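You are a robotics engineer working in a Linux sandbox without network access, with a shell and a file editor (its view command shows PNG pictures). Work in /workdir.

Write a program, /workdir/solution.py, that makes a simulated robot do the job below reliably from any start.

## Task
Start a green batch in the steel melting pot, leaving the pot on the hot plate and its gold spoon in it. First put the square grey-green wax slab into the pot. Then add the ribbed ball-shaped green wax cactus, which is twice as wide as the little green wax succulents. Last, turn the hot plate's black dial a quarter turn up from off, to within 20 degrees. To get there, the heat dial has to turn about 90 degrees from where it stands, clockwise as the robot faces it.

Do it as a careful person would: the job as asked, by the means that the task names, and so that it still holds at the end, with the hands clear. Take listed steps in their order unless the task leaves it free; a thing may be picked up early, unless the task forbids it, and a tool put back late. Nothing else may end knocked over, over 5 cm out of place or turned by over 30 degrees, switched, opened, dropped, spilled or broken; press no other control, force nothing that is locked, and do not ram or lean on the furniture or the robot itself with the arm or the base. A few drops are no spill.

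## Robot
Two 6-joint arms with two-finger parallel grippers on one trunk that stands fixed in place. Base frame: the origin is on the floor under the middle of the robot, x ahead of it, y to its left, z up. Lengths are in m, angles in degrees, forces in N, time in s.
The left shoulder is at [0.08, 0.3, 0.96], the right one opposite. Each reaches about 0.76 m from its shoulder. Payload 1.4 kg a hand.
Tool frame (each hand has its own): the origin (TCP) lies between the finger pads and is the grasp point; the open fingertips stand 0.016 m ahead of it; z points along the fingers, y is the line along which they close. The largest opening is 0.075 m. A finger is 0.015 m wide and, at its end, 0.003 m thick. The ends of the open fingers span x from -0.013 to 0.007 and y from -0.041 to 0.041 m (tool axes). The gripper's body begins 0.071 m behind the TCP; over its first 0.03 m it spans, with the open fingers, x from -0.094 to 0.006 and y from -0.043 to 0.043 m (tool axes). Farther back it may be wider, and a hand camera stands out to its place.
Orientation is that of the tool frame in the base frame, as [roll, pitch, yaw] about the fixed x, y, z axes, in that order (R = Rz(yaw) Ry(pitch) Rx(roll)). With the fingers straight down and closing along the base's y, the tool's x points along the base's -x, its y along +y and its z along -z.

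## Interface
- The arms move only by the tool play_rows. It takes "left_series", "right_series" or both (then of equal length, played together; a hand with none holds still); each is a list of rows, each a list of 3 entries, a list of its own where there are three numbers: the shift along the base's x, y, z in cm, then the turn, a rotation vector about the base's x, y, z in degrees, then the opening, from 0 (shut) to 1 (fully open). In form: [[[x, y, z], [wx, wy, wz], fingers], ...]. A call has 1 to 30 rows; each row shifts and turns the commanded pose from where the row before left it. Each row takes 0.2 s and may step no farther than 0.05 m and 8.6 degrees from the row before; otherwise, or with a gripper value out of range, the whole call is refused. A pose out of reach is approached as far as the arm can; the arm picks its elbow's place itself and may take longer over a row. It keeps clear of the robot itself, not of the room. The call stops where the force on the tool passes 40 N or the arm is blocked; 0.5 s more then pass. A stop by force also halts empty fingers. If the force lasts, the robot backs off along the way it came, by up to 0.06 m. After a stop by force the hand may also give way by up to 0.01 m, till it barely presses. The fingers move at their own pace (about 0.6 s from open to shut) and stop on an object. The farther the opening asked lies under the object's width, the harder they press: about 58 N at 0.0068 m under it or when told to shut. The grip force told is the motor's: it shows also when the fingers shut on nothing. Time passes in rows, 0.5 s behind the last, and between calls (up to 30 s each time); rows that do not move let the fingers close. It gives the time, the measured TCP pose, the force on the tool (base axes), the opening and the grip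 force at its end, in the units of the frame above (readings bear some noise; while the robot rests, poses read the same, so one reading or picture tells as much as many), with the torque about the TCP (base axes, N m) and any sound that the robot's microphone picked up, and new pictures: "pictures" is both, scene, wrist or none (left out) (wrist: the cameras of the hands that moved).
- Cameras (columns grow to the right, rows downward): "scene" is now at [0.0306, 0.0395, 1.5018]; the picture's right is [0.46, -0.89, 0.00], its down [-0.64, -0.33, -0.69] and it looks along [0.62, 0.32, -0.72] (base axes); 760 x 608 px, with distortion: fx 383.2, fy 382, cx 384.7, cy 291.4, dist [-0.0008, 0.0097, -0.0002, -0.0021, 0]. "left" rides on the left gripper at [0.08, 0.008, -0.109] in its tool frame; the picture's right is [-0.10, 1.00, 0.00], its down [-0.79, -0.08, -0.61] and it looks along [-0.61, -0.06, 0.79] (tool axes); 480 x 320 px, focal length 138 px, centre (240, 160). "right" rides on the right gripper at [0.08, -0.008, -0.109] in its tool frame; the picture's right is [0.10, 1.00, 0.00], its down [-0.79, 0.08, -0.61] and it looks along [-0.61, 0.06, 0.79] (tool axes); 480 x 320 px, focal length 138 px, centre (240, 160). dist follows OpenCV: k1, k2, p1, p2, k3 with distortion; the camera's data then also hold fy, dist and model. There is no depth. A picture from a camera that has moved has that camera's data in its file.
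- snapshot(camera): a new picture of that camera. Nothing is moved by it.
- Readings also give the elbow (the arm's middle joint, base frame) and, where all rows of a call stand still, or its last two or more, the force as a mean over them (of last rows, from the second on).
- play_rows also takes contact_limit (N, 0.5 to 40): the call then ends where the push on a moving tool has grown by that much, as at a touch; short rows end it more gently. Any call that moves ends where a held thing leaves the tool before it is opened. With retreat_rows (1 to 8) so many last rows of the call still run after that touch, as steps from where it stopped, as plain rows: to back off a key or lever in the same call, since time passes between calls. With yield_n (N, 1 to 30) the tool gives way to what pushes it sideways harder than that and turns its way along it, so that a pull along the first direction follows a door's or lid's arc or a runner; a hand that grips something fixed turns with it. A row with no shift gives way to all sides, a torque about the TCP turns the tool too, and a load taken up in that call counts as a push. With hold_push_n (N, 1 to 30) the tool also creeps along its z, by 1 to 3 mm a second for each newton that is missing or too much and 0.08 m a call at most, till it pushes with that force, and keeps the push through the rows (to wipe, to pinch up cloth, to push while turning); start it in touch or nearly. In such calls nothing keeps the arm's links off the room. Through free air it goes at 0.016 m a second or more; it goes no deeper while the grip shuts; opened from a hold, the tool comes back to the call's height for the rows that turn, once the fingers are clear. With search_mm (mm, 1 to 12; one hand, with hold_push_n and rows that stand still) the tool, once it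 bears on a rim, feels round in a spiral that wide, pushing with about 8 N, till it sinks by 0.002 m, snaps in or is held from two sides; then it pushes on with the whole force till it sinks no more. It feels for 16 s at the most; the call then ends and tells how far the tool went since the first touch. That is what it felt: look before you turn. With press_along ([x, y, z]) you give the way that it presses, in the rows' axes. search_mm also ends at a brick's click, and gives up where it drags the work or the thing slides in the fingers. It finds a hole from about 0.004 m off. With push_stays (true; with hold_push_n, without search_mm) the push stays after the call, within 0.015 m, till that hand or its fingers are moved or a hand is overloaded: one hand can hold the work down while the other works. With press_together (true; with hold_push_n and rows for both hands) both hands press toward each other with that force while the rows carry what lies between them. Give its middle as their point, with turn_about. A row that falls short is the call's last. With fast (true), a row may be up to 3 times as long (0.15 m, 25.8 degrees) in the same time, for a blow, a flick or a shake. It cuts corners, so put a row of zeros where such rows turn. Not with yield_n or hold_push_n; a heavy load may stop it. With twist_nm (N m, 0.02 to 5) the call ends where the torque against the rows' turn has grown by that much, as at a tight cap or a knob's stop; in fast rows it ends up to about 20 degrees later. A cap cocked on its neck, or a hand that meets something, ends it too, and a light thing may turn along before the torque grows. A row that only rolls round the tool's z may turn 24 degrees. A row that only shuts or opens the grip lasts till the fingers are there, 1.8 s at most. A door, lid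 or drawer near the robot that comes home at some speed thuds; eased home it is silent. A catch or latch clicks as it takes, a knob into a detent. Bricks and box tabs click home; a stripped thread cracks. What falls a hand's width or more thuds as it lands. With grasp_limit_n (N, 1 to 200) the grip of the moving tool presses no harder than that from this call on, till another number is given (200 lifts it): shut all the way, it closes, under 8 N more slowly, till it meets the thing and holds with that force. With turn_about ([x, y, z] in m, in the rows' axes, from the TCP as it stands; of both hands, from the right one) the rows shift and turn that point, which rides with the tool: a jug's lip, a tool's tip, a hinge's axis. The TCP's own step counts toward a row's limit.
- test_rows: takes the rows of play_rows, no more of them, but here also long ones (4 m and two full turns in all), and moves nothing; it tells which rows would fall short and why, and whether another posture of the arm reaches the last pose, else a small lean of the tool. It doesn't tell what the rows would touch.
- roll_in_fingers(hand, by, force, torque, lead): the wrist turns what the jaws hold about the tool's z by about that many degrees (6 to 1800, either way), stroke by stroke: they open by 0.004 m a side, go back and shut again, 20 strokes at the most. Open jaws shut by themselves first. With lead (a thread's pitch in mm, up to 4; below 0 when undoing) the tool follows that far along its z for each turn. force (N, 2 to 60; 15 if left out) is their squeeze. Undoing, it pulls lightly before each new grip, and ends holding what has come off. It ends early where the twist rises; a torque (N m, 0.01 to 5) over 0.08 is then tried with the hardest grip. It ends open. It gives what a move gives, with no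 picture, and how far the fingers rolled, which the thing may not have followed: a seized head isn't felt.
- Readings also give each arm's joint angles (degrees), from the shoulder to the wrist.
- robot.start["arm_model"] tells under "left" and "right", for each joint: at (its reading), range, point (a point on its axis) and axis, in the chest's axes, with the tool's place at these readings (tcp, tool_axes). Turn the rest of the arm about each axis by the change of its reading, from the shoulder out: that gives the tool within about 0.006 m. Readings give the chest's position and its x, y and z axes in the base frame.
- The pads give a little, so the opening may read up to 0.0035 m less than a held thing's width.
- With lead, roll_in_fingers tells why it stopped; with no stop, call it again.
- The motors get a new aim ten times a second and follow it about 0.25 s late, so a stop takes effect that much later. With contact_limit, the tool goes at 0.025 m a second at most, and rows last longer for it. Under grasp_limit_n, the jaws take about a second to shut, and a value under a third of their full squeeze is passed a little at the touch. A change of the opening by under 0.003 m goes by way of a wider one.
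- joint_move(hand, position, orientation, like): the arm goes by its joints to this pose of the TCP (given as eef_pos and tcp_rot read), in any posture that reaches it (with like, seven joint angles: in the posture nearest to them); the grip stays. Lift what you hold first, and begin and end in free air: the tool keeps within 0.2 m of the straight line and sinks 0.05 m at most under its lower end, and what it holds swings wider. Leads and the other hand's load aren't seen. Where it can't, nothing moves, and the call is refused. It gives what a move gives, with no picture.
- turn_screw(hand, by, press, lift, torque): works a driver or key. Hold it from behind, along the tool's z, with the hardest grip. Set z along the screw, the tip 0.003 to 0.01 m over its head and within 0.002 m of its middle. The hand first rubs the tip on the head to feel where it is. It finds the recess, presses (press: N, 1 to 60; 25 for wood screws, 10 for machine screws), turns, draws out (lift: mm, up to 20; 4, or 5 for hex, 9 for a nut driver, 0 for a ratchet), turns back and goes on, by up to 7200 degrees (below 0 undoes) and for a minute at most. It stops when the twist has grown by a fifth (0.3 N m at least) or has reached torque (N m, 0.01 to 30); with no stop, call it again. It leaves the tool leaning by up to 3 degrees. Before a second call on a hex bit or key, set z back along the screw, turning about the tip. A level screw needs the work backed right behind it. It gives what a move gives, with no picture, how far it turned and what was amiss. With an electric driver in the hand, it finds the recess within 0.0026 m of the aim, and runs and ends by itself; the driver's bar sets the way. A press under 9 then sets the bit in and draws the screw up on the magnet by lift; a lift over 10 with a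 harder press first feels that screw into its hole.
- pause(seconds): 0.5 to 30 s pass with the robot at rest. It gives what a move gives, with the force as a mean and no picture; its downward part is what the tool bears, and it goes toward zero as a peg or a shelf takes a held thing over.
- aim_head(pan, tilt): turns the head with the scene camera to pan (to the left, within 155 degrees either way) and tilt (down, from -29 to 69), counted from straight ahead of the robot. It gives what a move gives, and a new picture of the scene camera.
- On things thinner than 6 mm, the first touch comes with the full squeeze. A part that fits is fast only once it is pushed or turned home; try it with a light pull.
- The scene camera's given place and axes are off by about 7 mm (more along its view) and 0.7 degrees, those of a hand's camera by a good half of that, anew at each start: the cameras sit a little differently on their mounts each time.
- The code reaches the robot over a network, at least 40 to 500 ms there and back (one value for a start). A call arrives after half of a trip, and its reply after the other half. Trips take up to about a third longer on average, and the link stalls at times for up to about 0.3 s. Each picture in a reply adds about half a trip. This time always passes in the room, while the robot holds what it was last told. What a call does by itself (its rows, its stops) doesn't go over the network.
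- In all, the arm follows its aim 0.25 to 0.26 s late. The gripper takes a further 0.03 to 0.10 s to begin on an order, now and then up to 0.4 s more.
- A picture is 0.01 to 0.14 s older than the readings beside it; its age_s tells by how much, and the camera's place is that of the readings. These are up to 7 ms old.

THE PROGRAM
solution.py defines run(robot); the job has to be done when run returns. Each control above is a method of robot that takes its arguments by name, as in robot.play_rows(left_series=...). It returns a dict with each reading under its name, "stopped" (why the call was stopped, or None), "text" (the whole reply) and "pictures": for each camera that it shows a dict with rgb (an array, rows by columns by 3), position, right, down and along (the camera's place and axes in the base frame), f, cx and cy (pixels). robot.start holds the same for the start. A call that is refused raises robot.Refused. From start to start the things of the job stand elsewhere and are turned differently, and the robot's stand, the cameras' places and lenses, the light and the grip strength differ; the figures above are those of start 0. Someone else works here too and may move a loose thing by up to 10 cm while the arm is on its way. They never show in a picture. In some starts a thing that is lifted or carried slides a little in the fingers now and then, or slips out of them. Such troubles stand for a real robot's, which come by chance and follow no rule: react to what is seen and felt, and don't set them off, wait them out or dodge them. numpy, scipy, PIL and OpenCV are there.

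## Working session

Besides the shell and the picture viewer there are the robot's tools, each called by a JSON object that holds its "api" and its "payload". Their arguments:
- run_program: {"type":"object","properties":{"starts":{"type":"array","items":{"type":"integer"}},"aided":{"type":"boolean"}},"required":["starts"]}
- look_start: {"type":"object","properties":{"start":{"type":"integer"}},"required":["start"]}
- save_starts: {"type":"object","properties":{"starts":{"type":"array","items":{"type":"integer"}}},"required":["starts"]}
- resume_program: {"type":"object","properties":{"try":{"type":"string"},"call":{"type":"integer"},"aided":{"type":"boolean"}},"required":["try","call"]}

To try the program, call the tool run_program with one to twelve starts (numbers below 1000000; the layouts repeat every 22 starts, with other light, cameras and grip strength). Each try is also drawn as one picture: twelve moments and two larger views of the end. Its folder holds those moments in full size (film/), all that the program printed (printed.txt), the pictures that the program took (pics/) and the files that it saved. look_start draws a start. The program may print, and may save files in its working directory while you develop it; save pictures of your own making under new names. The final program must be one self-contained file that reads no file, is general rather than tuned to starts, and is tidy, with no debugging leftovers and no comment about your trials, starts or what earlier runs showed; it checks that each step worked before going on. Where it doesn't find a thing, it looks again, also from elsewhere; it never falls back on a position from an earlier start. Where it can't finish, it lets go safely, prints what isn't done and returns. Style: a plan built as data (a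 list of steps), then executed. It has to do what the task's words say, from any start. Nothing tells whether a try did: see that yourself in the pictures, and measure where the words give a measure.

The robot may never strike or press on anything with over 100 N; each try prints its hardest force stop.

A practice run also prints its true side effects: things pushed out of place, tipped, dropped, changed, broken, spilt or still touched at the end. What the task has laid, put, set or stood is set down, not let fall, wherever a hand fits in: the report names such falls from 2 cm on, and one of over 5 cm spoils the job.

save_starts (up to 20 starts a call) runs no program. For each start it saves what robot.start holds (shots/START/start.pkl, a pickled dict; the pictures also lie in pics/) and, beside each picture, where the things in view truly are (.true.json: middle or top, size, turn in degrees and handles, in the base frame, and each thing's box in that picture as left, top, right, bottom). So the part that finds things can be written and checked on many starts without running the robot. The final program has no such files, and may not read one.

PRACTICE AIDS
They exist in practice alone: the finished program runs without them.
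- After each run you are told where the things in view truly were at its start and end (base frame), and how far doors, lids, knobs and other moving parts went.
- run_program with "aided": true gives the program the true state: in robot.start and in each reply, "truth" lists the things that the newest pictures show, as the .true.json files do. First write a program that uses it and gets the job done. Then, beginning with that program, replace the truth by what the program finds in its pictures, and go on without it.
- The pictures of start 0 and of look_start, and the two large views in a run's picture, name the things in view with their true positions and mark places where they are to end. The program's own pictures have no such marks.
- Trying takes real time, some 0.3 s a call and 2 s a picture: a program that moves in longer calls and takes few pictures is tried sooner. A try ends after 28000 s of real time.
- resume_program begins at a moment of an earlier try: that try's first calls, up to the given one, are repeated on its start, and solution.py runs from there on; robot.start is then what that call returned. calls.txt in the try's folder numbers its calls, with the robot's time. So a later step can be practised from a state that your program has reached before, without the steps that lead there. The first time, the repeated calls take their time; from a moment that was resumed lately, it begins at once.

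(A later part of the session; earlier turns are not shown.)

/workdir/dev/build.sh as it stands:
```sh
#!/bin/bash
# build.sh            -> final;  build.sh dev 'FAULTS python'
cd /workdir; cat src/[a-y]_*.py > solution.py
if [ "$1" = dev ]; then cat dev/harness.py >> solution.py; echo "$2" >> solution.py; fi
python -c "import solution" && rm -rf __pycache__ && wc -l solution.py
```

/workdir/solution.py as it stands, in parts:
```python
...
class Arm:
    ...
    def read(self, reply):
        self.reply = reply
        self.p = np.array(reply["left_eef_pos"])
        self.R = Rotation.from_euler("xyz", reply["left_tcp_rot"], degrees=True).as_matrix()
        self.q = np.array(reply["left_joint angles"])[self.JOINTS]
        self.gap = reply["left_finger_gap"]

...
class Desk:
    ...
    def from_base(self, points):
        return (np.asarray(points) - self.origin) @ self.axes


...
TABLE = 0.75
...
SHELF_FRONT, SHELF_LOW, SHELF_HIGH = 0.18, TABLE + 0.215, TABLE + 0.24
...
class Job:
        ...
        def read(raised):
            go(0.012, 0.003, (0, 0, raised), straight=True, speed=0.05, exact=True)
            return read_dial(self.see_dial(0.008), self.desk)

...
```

```bash
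cd /workdir && sed -n 800,1342p solution.py
```

```text
        depth = ndimage.distance_transform_edt(ndimage.binary_fill_holes(blob))
        pixel = np.argwhere(depth > 0.9 * depth.max()).mean(0)[::-1]
        centre = view.on_level([pixel], TABLE + 0.4 * CACTUS_HEIGHT)[0]
        pose = Pose(np.array([*centre[:2], TABLE]), np.eye(3))
        expected = cv2.distanceTransform(view.mask(pose.p + Cactus.outline), cv2.DIST_L2, 5).max()
        return pose, abs(np.log(depth.max() / max(expected, 1)))

    @staticmethod
    def facing(pose, azimuth):
        """Being round, it can be gripped from any side."""
        return azimuth


def spot_wax(view, wax, around, radius, tolerance):
    """The blobs of this wax's colour and size, as poses on the table; the best comes first."""
    rgb = balanced(view, around)
    mask = cv2.morphologyEx(wax.pixels(rgb).astype(np.uint8), cv2.MORPH_CLOSE, np.ones((3, 3)))
    mask = cv2.morphologyEx(mask & (1 - view.hidden), cv2.MORPH_OPEN, np.ones((3, 3)))
    count, labels, stats, centres = cv2.connectedComponentsWithStats(mask)
    near = np.linalg.norm(view.on_level(centres, TABLE) - around, axis=1) < radius
    found = [wax.judge(view, labels == i) for i in range(1, count) if near[i] and stats[i, cv2.CC_STAT_AREA] > 50]
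    return [pose for pose, misfit in sorted(found, key=lambda blob: blob[1]) if misfit < tolerance]


def fit_wax(view, wax, guess):
    """Fit the wax's outline.  The merit is high if the wax's colour fills it and ends there."""
    def placed(x):
        return Pose(guess.p + x[:3], turn(x[3] * UP) @ guess.R)

    rgb = balanced(view, guess.p)
    fit = fit_outlines([(view, wax.edge_image(rgb), lambda x: placed(x).place(wax.outline), None)],
                       np.zeros(4), [0.02, 0.02, 0.02, 10], (8, 6, 4, 2.5, 2))
    pose, middle = placed(fit.x), wax.outline.mean(0)
    core, edge, far = (view.mask(pose.place(middle + scale * (wax.outline - middle))) for scale in (0.8, 1.15, 1.7))
    filled, spilt = (np.sum(wax.pixels(rgb) & part) / max(part.sum(), 1)
                     for part in (core > view.hidden, far > (edge | view.hidden)))
    return pose, (fit.agreement + filled - 2 * spilt) * (abs(pose.p[2] - TABLE) < 0.045)


def measure_wax(view, wax, last):
    """The pose of a piece of wax that lies where it was seen last, or not far from there."""
    fits = [fit_wax(view, wax, guess) for guess in [last] + spot_wax(view, wax, last.p, 0.16, 0.5)[:3]]
    pose, merit = max(fits, key=lambda fit: fit[1] - np.linalg.norm(fit[0].p - last.p))
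    if wax is Slab and pose.p[2] < TABLE - 0.012:   # with its narrower face up, it looks too far away
        sight = view.pos - pose.p - SLAB_HEIGHT * UP
        pose = Pose(pose.p + sight * (TABLE - pose.p[2]) / sight[2], pose.R)
    return pose if merit > GOOD_FIT else None


def measure_held(view, wax, held, R):
    """The pose of held wax in the tool frame.  It can slide along the pads and pivot between them."""
    def moved(x):
        return Pose(turn(x[3:]) @ held.p + x[:3], turn(x[3:]) @ held.R)

    rgb = cv2.GaussianBlur(balanced(view, view.tcp * [1, 1, 0] + TABLE * UP), (0, 0), 1.0)
    image = np.clip(np.log(rgb + 10) @ [-1, 2, -1], -0.1, wax.green)
    fit = fit_outlines([(view, image, lambda x: view.tcp + moved(x).place(wax.outline) @ R.T, None)],
                       np.zeros(6), [0.006, 0.001, 0.004, 1, 4, 2], (16, 12, 7, 4, 2.5))
    return moved(fit.x) if fit.agreement > 0.45 else None


def green_in_pot(view, rim):
    """How green the contents of the pot look."""
    red, green, blue = np.moveaxis(np.log(view.rgb + 10), -1, 0)
    contents = view.mask(rim + circle(0.035, 0.02 - POT_DEPTH)) & view.mask(rim + circle(POT_INNER - 0.003))
    return np.percentile((green - (red + blue) / 2)[contents > view.hidden], 70)


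# ---------------------------------------------------------------- where the hand may go

SHELF_FRONT, SHELF_LOW, SHELF_HIGH = 0.18, TABLE + 0.215, TABLE + 0.24

Pot = namedtuple("Pot", "rim handle spoon")   # the rim's middle, the handle's yaw, the spoon's ends


def pot_bodies(pot):
    """Convex bodies that enclose the pot with its spoon, and its handle."""
    bodies = [pot.rim + np.vstack([circle(POT_OUTER + 0.01, z, 12) for z in (0.025, -POT_DEPTH)])]
    if pot.handle is not None:
        box = lattice((1, 1, 1), 1) * [0.06, 0.026, 0.012] + [HANDLE_LENGTH - 0.05, 0, -0.004]
        bodies.append(pot.rim + box @ turn(pot.handle * UP).T)
    return bodies


def hand_points(gap):
    """Points on the fingers, the gripper's body and its camera, in the tool frame."""
    points = []
    for z in np.arange(TIP, -0.066, -0.006):
        thick = np.interp(z, [-0.0476, -0.01, TIP], [0.0225, 0.006, 0.0025])
        back = np.interp(z, [-0.053, -0.045, -0.03, TIP], [-0.094, -0.068, -0.0476, -0.006])
        points += [[x, side * (gap / 2 + t), z] for x in (back, UNDERSIDE) for t in (0, thick) for side in (1, -1)]
    points += [[x, y, z] for x in (0.008, -0.094) for y in np.linspace(-0.045, 0.045, 5) for z in (-0.064, -0.09)]
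    points += [[x, 0.008, -0.122] for x in np.arange(-0.01, 0.08, 0.012)]
    points += [[x, y, z] for x, z in [(0.075, -0.122), (0.09, -0.108), (0.108, -0.126), (0.092, -0.141)]
               for y in (-0.007, 0.023)]
    return np.array(points)


def room_round_pot(pot, points):
    """How far the points stay from the pot and its handle."""
    flat, up = (points - pot.rim)[:, :2], points[:, 2] - pot.rim[2]
    beside_pot = np.linalg.norm(flat, axis=1) - POT_OUTER
    handle = heading(pot.handle)[:2]
    on_handle = np.clip(flat @ handle, 0, HANDLE_LENGTH - HANDLE_HALF_WIDTH)[:, None] * handle
    beside_handle = np.maximum(np.linalg.norm(flat - on_handle, axis=1) - HANDLE_HALF_WIDTH, 0)
    return min(np.where(up > 0, np.hypot(np.maximum(beside_pot, 0), up), beside_pot).min(),
               np.hypot(beside_handle, up + 0.004).min() - 0.004)


Grasp = namedtuple("Grasp", "p R azimuth tilt room")


def plan_grasp(arm, pot, wax, pose, azimuth, tilt):
    """The hand's pose with the fingertips just over the table, on both sides of the wax.

    It leaves this azimuth and tilt only to keep off the pot on its way in."""
    hand = hand_points(wax.opening)
    options = []
    for swing, lean in product((0, 30, -30, 60, -60), (tilt, 20, 28, 36)):
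        facing = wax.facing(pose, azimuth + swing)
        R = tool_axes(facing, lean)
        p = pose.p + wax.overreach * heading(facing) + wax.clearance * UP - R @ [UNDERSIDE, 0, TIP]
        room = room_round_pot(pot, np.vstack([p - back * R[:, 2] + hand @ R.T for back in np.linspace(0, 0.12, 13)]))
        twisted = abs(wrap(facing - arm.radial(p))) > 70
        merit = min(room, 0.015) - 1e-4 * (abs(facing - azimuth) + abs(lean - tilt)) - twisted
        options.append((merit, Grasp(p, R, facing, lean, room)))
    return max(options, key=lambda option: option[0])[1]


def floor_under(points, pot, side_gap, top_gap, floor):
    """How low points may be lowered over the pot; all heights count from its rim."""
    flat = points[..., :2]
    wall = POT_INNER - 0.002 - side_gap
    bottom = floor + top_gap
    height = np.interp(np.linalg.norm(flat, axis=-1),
                       [wall - 0.012, wall - 0.001, wall, POT_INNER, POT_OUTER + 0.012, POT_OUTER + 0.013],
                       [bottom, max(bottom, 0.015 - POT_DEPTH), -0.002, top_gap + 0.002, top_gap + 0.002, -0.06])
    along, aside = flat @ heading(pot.handle)[:2], flat @ heading(pot.handle + 90)[:2]
    over_handle = (along > POT_OUTER) & (along < HANDLE_LENGTH + 0.015) & (np.abs(aside) < HANDLE_HALF_WIDTH + 0.018)
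    height = np.where(over_handle, np.maximum(height, 0.01), height)
    low, span = pot.spoon[0], pot.spoon[1] - pot.spoon[0]
    share = np.clip((flat - low[:2]) @ span[:2] / (span[:2] @ span[:2]), 0, 1)
    over_spoon = np.linalg.norm(flat - low[:2] - share[..., None] * span[:2], axis=-1) < max(side_gap, 0.0045)
    return np.where(over_spoon, np.maximum(height, low[2] + share * span[2] + 0.002), height)


def plan_release(arm, desk, pot, wax, held, error, near=None):
    """The reachable tool pose that holds the wax lowest in the pot and touches nothing.

    held is the wax's pose in the tool frame; error turns read tool axes into true ones.
    Axes close to near are preferred."""
    hand = hand_points(wax.width + 0.002)
    body = held.place(wax.body)
    middle = held.p + held.R[:, 2] * wax.height / 2
    floor = wax.bed - POT_DEPTH
    places = lattice((0.024, 0.024, 0), 0.004)
    options = []
    for swing, tilt in lattice((3, 8), 1) * [10, 3] + [0, 50]:
        R = tool_axes(arm.radial(pot.rim) + swing, tilt)
        change = 0 if near is None else np.linalg.norm(rotvec(R @ near.T))
        if change > 18:
            continue
        tcp = places - R @ middle * [1, 1, 0]
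        for points, gaps in ((hand, (0.006, 0.006, -POT_DEPTH)), (body, (0.004, 0.002, floor))):
            cloud = tcp[:, None] + points @ R.T
            lift = (floor_under(cloud, pot, *gaps) - cloud[..., 2]).max(1)
            tcp[:, 2] += lift if points is hand else np.maximum(lift, 0)
        cloud = pot.rim + tcp[:, None] + hand @ R.T
        under_shelf = ((desk.from_base(cloud)[..., 0] > SHELF_FRONT - 0.012) & (cloud[..., 2] > SHELF_LOW - 0.09)).any(1)
        fall = tcp[:, 2] + (R @ middle)[2] - wax.height / 2 - floor
        cost = fall + 0.15 * np.linalg.norm(places, axis=1) + under_shelf
        options.append((cost.min() + 6e-5 * (abs(swing) + 5 * change), tcp[cost.argmin()], R))
    for cost, tcp, R in sorted(options, key=lambda option: option[0]):
        if cost < 0.06 and all(arm.reaches(pot.rim + tcp + h * UP, error.T @ R, 3) for h in (0, 0.025)):
            return tcp, R
    raise Failed("the hand finds no way into the pot")


def touch_dial(desk, R, normal, tangent, lift, along):
    """The TCP with the fingers' underside lift over the dial's side, their tips along past the touch."""
    return desk.to_base([-0.0055, 0, 0]) + (DIAL_RADIUS + lift) * normal + along * tangent - R @ [UNDERSIDE, 0, TIP]


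def plan_rolling(arm, desk, pot, error):
    """Tool axes that lay the shut fingers on the dial with most room to spare, and the dial's
    normal and clockwise tangent at that place."""
    hand = hand_points(0)
    hand = hand[hand[:, 2] < -0.02]
    options = []
    for place, slant in lattice((6, 6), 1) * 2 + [44, 34]:
        normal = desk.axes @ round_dial(1, 0, place)
        tangent = np.cross(desk.axes[:, 0], normal)
        along = np.cos(np.radians(slant)) * tangent + np.sin(np.radians(slant)) * desk.axes[:, 0]
        R = np.stack([-normal, np.cross(normal, along), along], 1)
        poses = [touch_dial(desk, R, normal, tangent, *at) for at in ((-0.012, 0.014), (0, 0.014), (0.025, -0.008))]
        cloud = np.vstack([p + hand @ R.T for p in poses[1:]])
        room = min(room_round_pot(pot, cloud), cloud[:, 2].min() - desk.origin[2] + DIAL_HEIGHT - 0.012, 0.02)
        options.append((room - 2e-4 * np.hypot(place - 44, slant - 33), poses, R, normal, tangent))
    for _, poses, R, normal, tangent in sorted(options, key=lambda option: -option[0]):
        if all(arm.reaches(p, error.T @ R, 4) for p in poses):
            return R, normal, tangent
    raise Failed("the dial is out of reach")


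# ---------------------------------------------------------------- the job

PARK = np.array([0.24, 0.52, 1.13])     # out of the head camera's way, fingers against the wall
TRAVEL = TABLE + 0.2                    # TCP height that clears everything on the desk
WORK_AREA = np.array([0.45, 0.25, TABLE])
HEAD_AIMS = [(5, 52), (20, 45), (-10, 45), (10, 62)]
GRASP_SWINGS = [0, 0, 20, 0, 20, 0, 20, 0]   # of the hand about the wax, attempt by attempt


class Job:
    def __init__(self, robot):
        self.robot, self.arm = robot, Arm(robot)
        self.mount = self.desk = self.pot = None
        self.places = {}                # where each piece of wax was seen last
        self.wax = self.held = None     # what the fingers hold, and its pose in the tool frame
        self.picked_at = None           # the hand's pose when it took that wax
        self.greenness = None           # of the pot's contents
        self.leveller = Leveller(self.arm)
        self.error = np.eye(3)          # from the hand's read axes to its true ones, as last seen

    # ------------------------------------------------------------ moving and looking

    def go(self, p, R, **options):
        """Bring the hand to p with the true axes R, or as near to those axes as it reaches."""
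        arm = self.arm
        done = arm.move(p, arm.leaned(p, self.error.T @ R), **options)
        stopped = arm.reply["stopped"]
        if self.wax and not done:
            arm.play([], rest=3)
        if self.wax and arm.gap < 0.5 * self.wax.width:
            name, self.wax, self.held = self.wax.name, None, None
            raise Interrupted("the %s slipped out" % name)
        if not done:
            raise Interrupted("the arm was stopped (%s)" % stopped)

    def shift(self, offset, **options):
        self.go(self.arm.p + offset, self.error @ self.arm.R, straight=True, **options)

    def travel(self, p, R):
        """Go to a pose by way of the free air over the desk."""
        if self.arm.p[2] < TRAVEL - 0.015:
            self.shift((TRAVEL - self.arm.p[2]) * UP, speed=0.12, rest=0)
        if p[2] < TRAVEL:
            self.go(np.r_[p[:2], TRAVEL], R, rest=0)
        self.go(p, R, straight=p[2] < TRAVEL, speed=0.1 if p[2] < TRAVEL else 0.15, rest=2)

    def park(self):
        self.travel(PARK, tool_axes(50, 65))

    def shot(self):
        return self.robot.snapshot(camera="left")["pictures"]["left"], self.arm.p, self.arm.R, self.arm.gap

    def look(self, learn=True):
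        """A levelled view from the hand, with held wax measured and masked."""
        view = hand_view(self.shot(), self.mount)
        view.correct(turn(self.leveller.guess()))
        askew = pot_bodies(self.pot) + [pose.place(wax.body) for wax, pose in self.places.items() if pose]
        if self.wax:
            R = view.error @ self.arm.R
            self.held = measure_held(view, self.wax, self.held, R) or self.held
            view.hidden |= view.mask(view.tcp + self.held.place(self.wax.body) @ R.T, grow=4)
        self.leveller.level(view, self.desk, askew, learn)
        self.error = view.error
        return view

    def head_views(self):
        for pan, tilt in HEAD_AIMS:
            yield View(self.robot.aim_head(pan=pan, tilt=tilt)["pictures"]["scene"])

    # ------------------------------------------------------------ getting ready

    def calibrate(self):
        self.park()
        for _ in range(3):
            shots = []
            for gap in (0, Arm.MAX_GAP):
                self.arm.set_gap(gap)
                shots.append(self.shot())
            self.mount = calibrate_mount(shots)
            if self.mount:
                return
            self.shift(0.03 * UP)
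        raise Failed("the hand camera does not show the fingers")

    def survey(self):
        for view in self.head_views():
            yaw = Lines(view).room_yaw()
            guesses = [Desk(WORK_AREA + DIAL_HEIGHT * UP, facing) for facing in (yaw, yaw - 90)]
            desk, score = max((spot_hot_plate(view, guess, (0.45, 0.42, 0), 0.006) for guess in guesses),
                              key=lambda found: found[1])
            rim = spot_pot(view, np.r_[desk.to_base(BURNER)[:2], POT_RIM], (0.07, 0.07, 0), 0.003)
            if score > 0.6 and rim is not None:
                self.desk, self.pot = desk, Pot(rim, None, None)
                for wax in (Slab, Cactus):
                    self.places[wax] = next(iter(spot_wax(view, wax, WORK_AREA, 0.5, 0.26)), None)
                return
        raise Failed("the hot plate and its pot are not in sight")

    # ------------------------------------------------------------ the pot

    def over_pot(self, back, up, tilt):
        """A pose from which the hand camera looks into the pot, clear of the shelf."""
        azimuth = self.arm.radial(self.pot.rim)
        p, R = self.pot.rim - back * heading(azimuth) + up * UP, tool_axes(azimuth, tilt)
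        depth = self.desk.from_base(p + hand_points(self.arm.gap) @ R.T)[:, 0].max()
        return p - max(depth - SHELF_FRONT + 0.035, 0) * self.desk.axes[:, 0], R

    def find_pot(self, back, up, tilt):
        """Look at the pot from above; if it is not where it was, look more widely."""
        for half in (0.03, 0.06, 0.11):
            self.travel(*self.over_pot(back, up, tilt))
            view = self.look()
            rim = measure_pot(view, self.pot.rim, half)
            if rim is not None:
                self.pot = self.pot._replace(rim=rim)
                return view
            back, up = back + 0.03, up + 0.01
        raise Failed("the pot is not in sight")

    def look_into_pot(self):
        """Update the pot and its spoon.  Gives the view."""
        view = self.find_pot(0.03, 0.11, 45)
        spoon, clearness = find_spoon(view, self.pot.rim)
        if clearness > 0.1 or self.pot.spoon is None:
            self.pot = self.pot._replace(spoon=spoon)
        return view

    def measure_green(self):
        view = self.look_into_pot()
        return green_in_pot(view, self.pot.rim)

    def inspect_pot(self):
        scores = 0
        for pose in ((0.14, 0.09, 30), (0.09, 0.13, 30)):
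            view = self.find_pot(*pose)
            scores = scores + find_handle(view, self.pot.rim)
        in_the_way = np.abs(wrap(np.arange(360) - self.arm.radial(self.pot.rim))) > 70
        self.pot = self.pot._replace(handle=np.argmax(scores * in_the_way))
        self.greenness = self.measure_green()

    # ------------------------------------------------------------ the wax

    def search(self, wax):
        """Look for the wax with the head camera, and then with the hand's from along the desk."""
        self.park()
        for view in self.head_views():
            for pose in spot_wax(view, wax, WORK_AREA, 0.5, 0.3):
                return pose
        for along in (0.4, 0.25, 0.1):
            p = np.r_[self.desk.to_base([0, along, 0])[:2], TRAVEL]
            self.travel(p, tool_axes(self.arm.radial(p), 20))
            view = self.look()
            for guess in spot_wax(view, wax, p * [1, 1, 0] + TABLE * UP, 0.25, 0.6):
                pose, merit = fit_wax(view, wax, guess)
                if merit > GOOD_FIT:
                    return pose
        raise Failed("the %s is not in sight" % wax.name)

    def approach(self, wax, swing):
        """Close in on the wax, look by look, until the open fingers stand on both sides of it."""
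        arm = self.arm
        azimuth = swing + (arm.radial(self.places[wax].p) if wax is Slab else self.desk.yaw - 20)
        p, R, azimuth, tilt, _ = plan_grasp(arm, self.pot, wax, self.places[wax], azimuth, wax.tilt)
        distance = 0.12
        self.travel(p - distance * R[:, 2], R)
        for _ in range(8):
            self.places[wax] = measure_wax(self.look(), wax, self.places[wax])
            if self.places[wax] is None:
                raise Interrupted("the %s is not where it was" % wax.name)
            p, R, azimuth, tilt, room = plan_grasp(arm, self.pot, wax, self.places[wax], azimuth, tilt)
            if room < 0.003:
                raise Failed("the %s cannot be reached without pushing the pot" % wax.name)
            aside = np.linalg.norm(np.cross(p - arm.p, R[:, 2]))
            if distance < 0.1 and aside < 0.006:
                self.go(p - 0.01 * R[:, 2], R, straight=True, speed=0.05, rest=0)
                self.go(p, R, straight=True, speed=0.02, exact=True)
                return
            if distance < 0.1 and aside > 0.02:
                self.shift(-0.06 * R[:, 2])
            distance = 0.12 if aside > 0.035 else 0.045
            self.go(p - distance * R[:, 2], R, straight=True, speed=0.08, exact=distance < 0.1)
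        raise Interrupted("the hand did not come to rest over the %s" % wax.name)

    def pick(self, wax, swing):
        arm = self.arm
        self.places[wax] = self.places[wax] or self.search(wax)
        arm.set_gap(wax.opening)
        self.approach(wax, swing)
        R, pose = self.error @ arm.R, self.places[wax]
        arm.relax()
        arm.set_gap(0, grasp_limit_n=wax.squeeze)
        arm.play([], rest=5)
        if abs(arm.gap - wax.width + 0.003) > 0.01:
            arm.set_gap(wax.opening)
            self.shift(-0.1 * R[:, 2], speed=0.08)
            raise Interrupted("the fingers missed the %s" % wax.name)
        self.wax, self.held = wax, Pose(R.T @ (pose.p - arm.p) * [1, 0, 1], R.T @ pose.R)
        self.places[wax], self.picked_at = None, (arm.p, R)
        self.shift(0.02 * UP, speed=0.05, rest=0)
        self.shift(-0.09 * R[:, 2], speed=0.1)
        self.look()

    def over_release(self, height, near=None):
        """Plan where to let go, and hold the wax over that place, so high over the rim."""
        tcp, R = plan_release(self.arm, self.desk, self.pot, self.wax, self.held, self.error, near)
        lowest = (tcp + self.held.place(self.wax.body) @ R.T)[:, 2].min()
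        self.go(self.pot.rim + tcp + (height - lowest) * UP, R, straight=True, speed=0.05, exact=True)
        return self.pot.rim + tcp, R

    def put_in_pot(self):
        for height in (0.04, 0.055):
            self.look_into_pot()
            _, R = self.over_release(height)
            rim = measure_pot(self.look(), self.pot.rim, 0.012)
            if rim is not None:
                self.pot = self.pot._replace(rim=rim)
                break
        p, R = self.over_release(0.01, near=R)
        self.go(p + 0.018 * UP, R, straight=True, speed=0.04, exact=True)
        self.go(p, R, straight=True, speed=0.03)
        self.let_go()

    def let_go(self):
        self.arm.set_gap(self.wax.width + 0.007)
        self.arm.play([], rest=3)
        self.wax = self.held = None
        self.shift(0.07 * UP, speed=0.05, rest=0)

    def add(self, wax):
        """Bring the wax into the pot, and go on until the pot shows it."""
        for swing in GRASP_SWINGS:
            try:
                if not self.wax:
                    self.pick(wax, swing)
                self.put_in_pot()
            except Interrupted as trouble:
                print("Trying again, because %s." % trouble)
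                if self.wax or self.places[wax]:
                    continue
            greenness = self.measure_green()
            if greenness > self.greenness + wax.greener:
                self.greenness = greenness
                return
        raise Failed("the %s did not get into the pot" % wax.name)

    def give_up(self):
        """Put back what the fingers hold, and take the hand away."""
        try:
            if self.wax:
                self.travel(*self.picked_at)
                self.let_go()
            self.park()
        except (Failed, self.robot.Refused):
            print("The hand could not be taken away.")

    # ------------------------------------------------------------ the dial

    def see_dial(self, half):
        for attempt in range(3):
            view = self.look(learn=half > 0.03)
            desk = measure_hot_plate(view, self.desk, half * (1 + attempt))
            if desk:
                self.desk, self.error = desk, view.error
                return view
            self.shift(0.008 * UP - 0.008 * self.desk.axes[:, 0])
        raise Failed("the dial is not in sight")

    def turn_dial(self, target):
        """Roll the dial round with the underside of the shut fingers, reading it after each stroke."""
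        self.arm.grip = 0
        front = self.desk.to_base([-0.1, 0.03, 0.15]), tool_axes(self.desk.yaw - 30, 45)
        self.travel(*front)
        self.see_dial(0.04)
        R, normal, tangent = plan_rolling(self.arm, self.desk, self.pot, self.error)

        def go(lift, along, offset=(0, 0, 0), **options):
            self.go(touch_dial(self.desk, R, normal, tangent, lift, along) + self.desk.axes @ offset, R, **options)

        def read(raised):
            go(0.012, 0.003, (0, 0, raised), straight=True, speed=0.05, exact=True)
            return read_dial(self.see_dial(0.008), self.desk)

        def stroke(first, last, press):
            go(0.005, first, straight=True, speed=0.05, exact=True)
            go(-press, first, straight=True, speed=0.03, rest=0)
            go(-press, last, straight=True, speed=0.015)
            go(0.01, last, straight=True, speed=0.04, rest=0)

        def roll():
            angle, expected, press, length = 0.0, 0.0, 0.012, 0.009
            for attempt in range(24):
                try:
                    reading = read(0.015 + 0.003 * (attempt % 2))
                    if reading is None:
                        continue
                    progress = wrap(reading - angle - expected, DIAL_STEP) + expected
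                    angle += progress
                    if abs(angle - target) < 8:
                        return
                    if expected:
                        press = min(press + 0.003 * (progress / expected < 0.5), 0.021)
                        length = np.clip(length * 20 / max(abs(progress), 1), 0.007, 0.012)
                    expected = 17 * np.sign(target - angle)
                    length = min(length, 0.006 + abs(target - angle) / 3500)
                    stroke(*(0.002, 0.002 + length)[::int(np.sign(expected))], press)
                except Interrupted as trouble:
                    print("Trying again, because %s." % trouble)
            raise Failed("the dial stands at about %.0f degrees" % angle)

        try:
            go(0.03, 0.003, (-0.025, 0, 0.025))
            self.see_dial(0.016)
            roll()
        finally:
            go(0.03, 0.003, (-0.025, 0, 0.025), straight=True, speed=0.06, rest=0)
            self.go(*front)


PLAN = [
    ("check the hand camera", Job.calibrate, {}),
    ("find the hot plate, the pot and the wax", Job.survey, {}),
    ("look at the pot", Job.inspect_pot, {}),
    ("put the slab into the pot", Job.add, {"wax": Slab}),
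    ("put the cactus into the pot", Job.add, {"wax": Cactus}),
    ("turn the dial a quarter turn up", Job.turn_dial, {"target": 90}),
    ("take the hand away", Job.park, {}),
]


def run(robot):
    job = Job(robot)
    for index, (_, step, arguments) in enumerate(PLAN):
        try:
            step(job, **arguments)
        except (Failed, robot.Refused) as trouble:
            job.give_up()
            print("Stopped, because %s. Not done: %s." % (trouble, "; ".join(name for name, _, _ in PLAN[index:])))
            return
    print("Done.")
```

```bash
cd /workdir && mkdir -p keep/src_027 && cp src/*.py keep/src_027/ && cp solution.py keep/solution_027.py && awk 'length>120{print FILENAME": "FNR": "length}' solution.py; python - <<'E'
import ast,re
s=open('solution.py').read()
t=ast.parse(s)
names=[]
for n in ast.walk(t):
    if isinstance(n,(ast.FunctionDef,ast.ClassDef)): names.append(n.name)
    if isinstance(n,ast.Name) and isinstance(n.ctx,ast.Store): names.append(n.id)
    if isinstance(n,ast.alias): names.append(n.asname or n.name)
    if isinstance(n,ast.Attribute) and isinstance(n.ctx,ast.Store): names.append(n.attr)
for k in sorted(set(names)):
    if len(re.findall(r'\b'+re.escape(k)+r'\b',s))<2: print('once:',k)
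E
grep -n -i -E "debug|say\(|LOG|open\(|truth|pickle" solution.py
```

```text
solution.py: 968: 121
once: SHELF_HIGH
280:    return np.sign(misses) * scale * np.sqrt(np.log1p((misses / scale) ** 2))
292:        keep = (length > 14) & view.sees(ends.mean(1)) & np.logical_not(ignore(ends.mean(1)))
508:    """Log brightness at the points; NaN where they are not seen."""
510:    return np.where(view.sees(pixels), np.log(sample(view.grey, pixels) + 15), np.nan)
544:    warmth = np.log((red + 10) / (blue + 10))
681:    light = np.log(view.grey + 15)
682:    pink = np.log((view.rgb[..., 0] + 15) / (view.rgb[..., 1] + 15))
693:    red, green, blue = np.moveaxis(np.log(view.rgb + 15), -1, 0)
731:    colours = np.log(cv2.blur(view.rgb, (5, 5))[pixels[:, 1], pixels[:, 0]] + 1)
754:        red, green, blue = np.moveaxis(np.log(cv2.GaussianBlur(rgb, (0, 0), 1.3) + 5), -1, 0)
767:        misfit = np.abs(np.log((np.array(size) + 1e-6) / (SLAB_SIDE + 0.003))).max()
789:        red, green, blue = np.moveaxis(np.log(cv2.GaussianBlur(rgb, (0, 0), 1.0) + 8), -1, 0)
805:        return pose, abs(np.log(depth.max() / max(expected, 1)))
816:    mask = cv2.morphologyEx(wax.pixels(rgb).astype(np.uint8), cv2.MORPH_CLOSE, np.ones((3, 3)))
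817:    mask = cv2.morphologyEx(mask & (1 - view.hidden), cv2.MORPH_OPEN, np.ones((3, 3)))
855:    image = np.clip(np.log(rgb + 10) @ [-1, 2, -1], -0.1, wax.green)
863:    red, green, blue = np.moveaxis(np.log(view.rgb + 10), -1, 0)
```

```bash
cd /workdir && python - <<'E'
import glob
for f in glob.glob('src/[a-y]_*.py'):
    s=open(f).read(); o=s
    s=s.replace("SHELF_FRONT, SHELF_LOW, SHELF_HIGH = 0.18, TABLE + 0.215, TABLE + 0.24","SHELF_FRONT, SHELF_LOW = 0.18, TABLE + 0.215")
    s=s.replace("        under_shelf = ((desk.from_base(cloud)[..., 0] > SHELF_FRONT - 0.012) & (cloud[..., 2] > SHELF_LOW - 0.09)).any(1)\n",
"        deep, high = desk.from_base(cloud)[..., 0] > SHELF_FRONT - 0.012, cloud[..., 2] > SHELF_LOW - 0.09\n        under_shelf = (deep & high).any(1)\n")
    if s!=o: open(f,'w').write(s); print(f)
E
dev/build.sh; awk 'length>120{print FILENAME": "FNR": "length}' solution.py; diff solution.py keep/solution_027.py; cp src/*.py keep/src_027/; cp solution.py keep/solution_027.py
```

```text
src/g_release.py
1343 solution.py
870c870
< SHELF_FRONT, SHELF_LOW = 0.18, TABLE + 0.215
---
> SHELF_FRONT, SHELF_LOW, SHELF_HIGH = 0.18, TABLE + 0.215, TABLE + 0.24
968,969c968
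<         deep, high = desk.from_base(cloud)[..., 0] > SHELF_FRONT - 0.012, cloud[..., 2] > SHELF_LOW - 0.09
<         under_shelf = (deep & high).any(1)
---
>         under_shelf = ((desk.from_base(cloud)[..., 0] > SHELF_FRONT - 0.012) & (cloud[..., 2] > SHELF_LOW - 0.09)).any(1)
```

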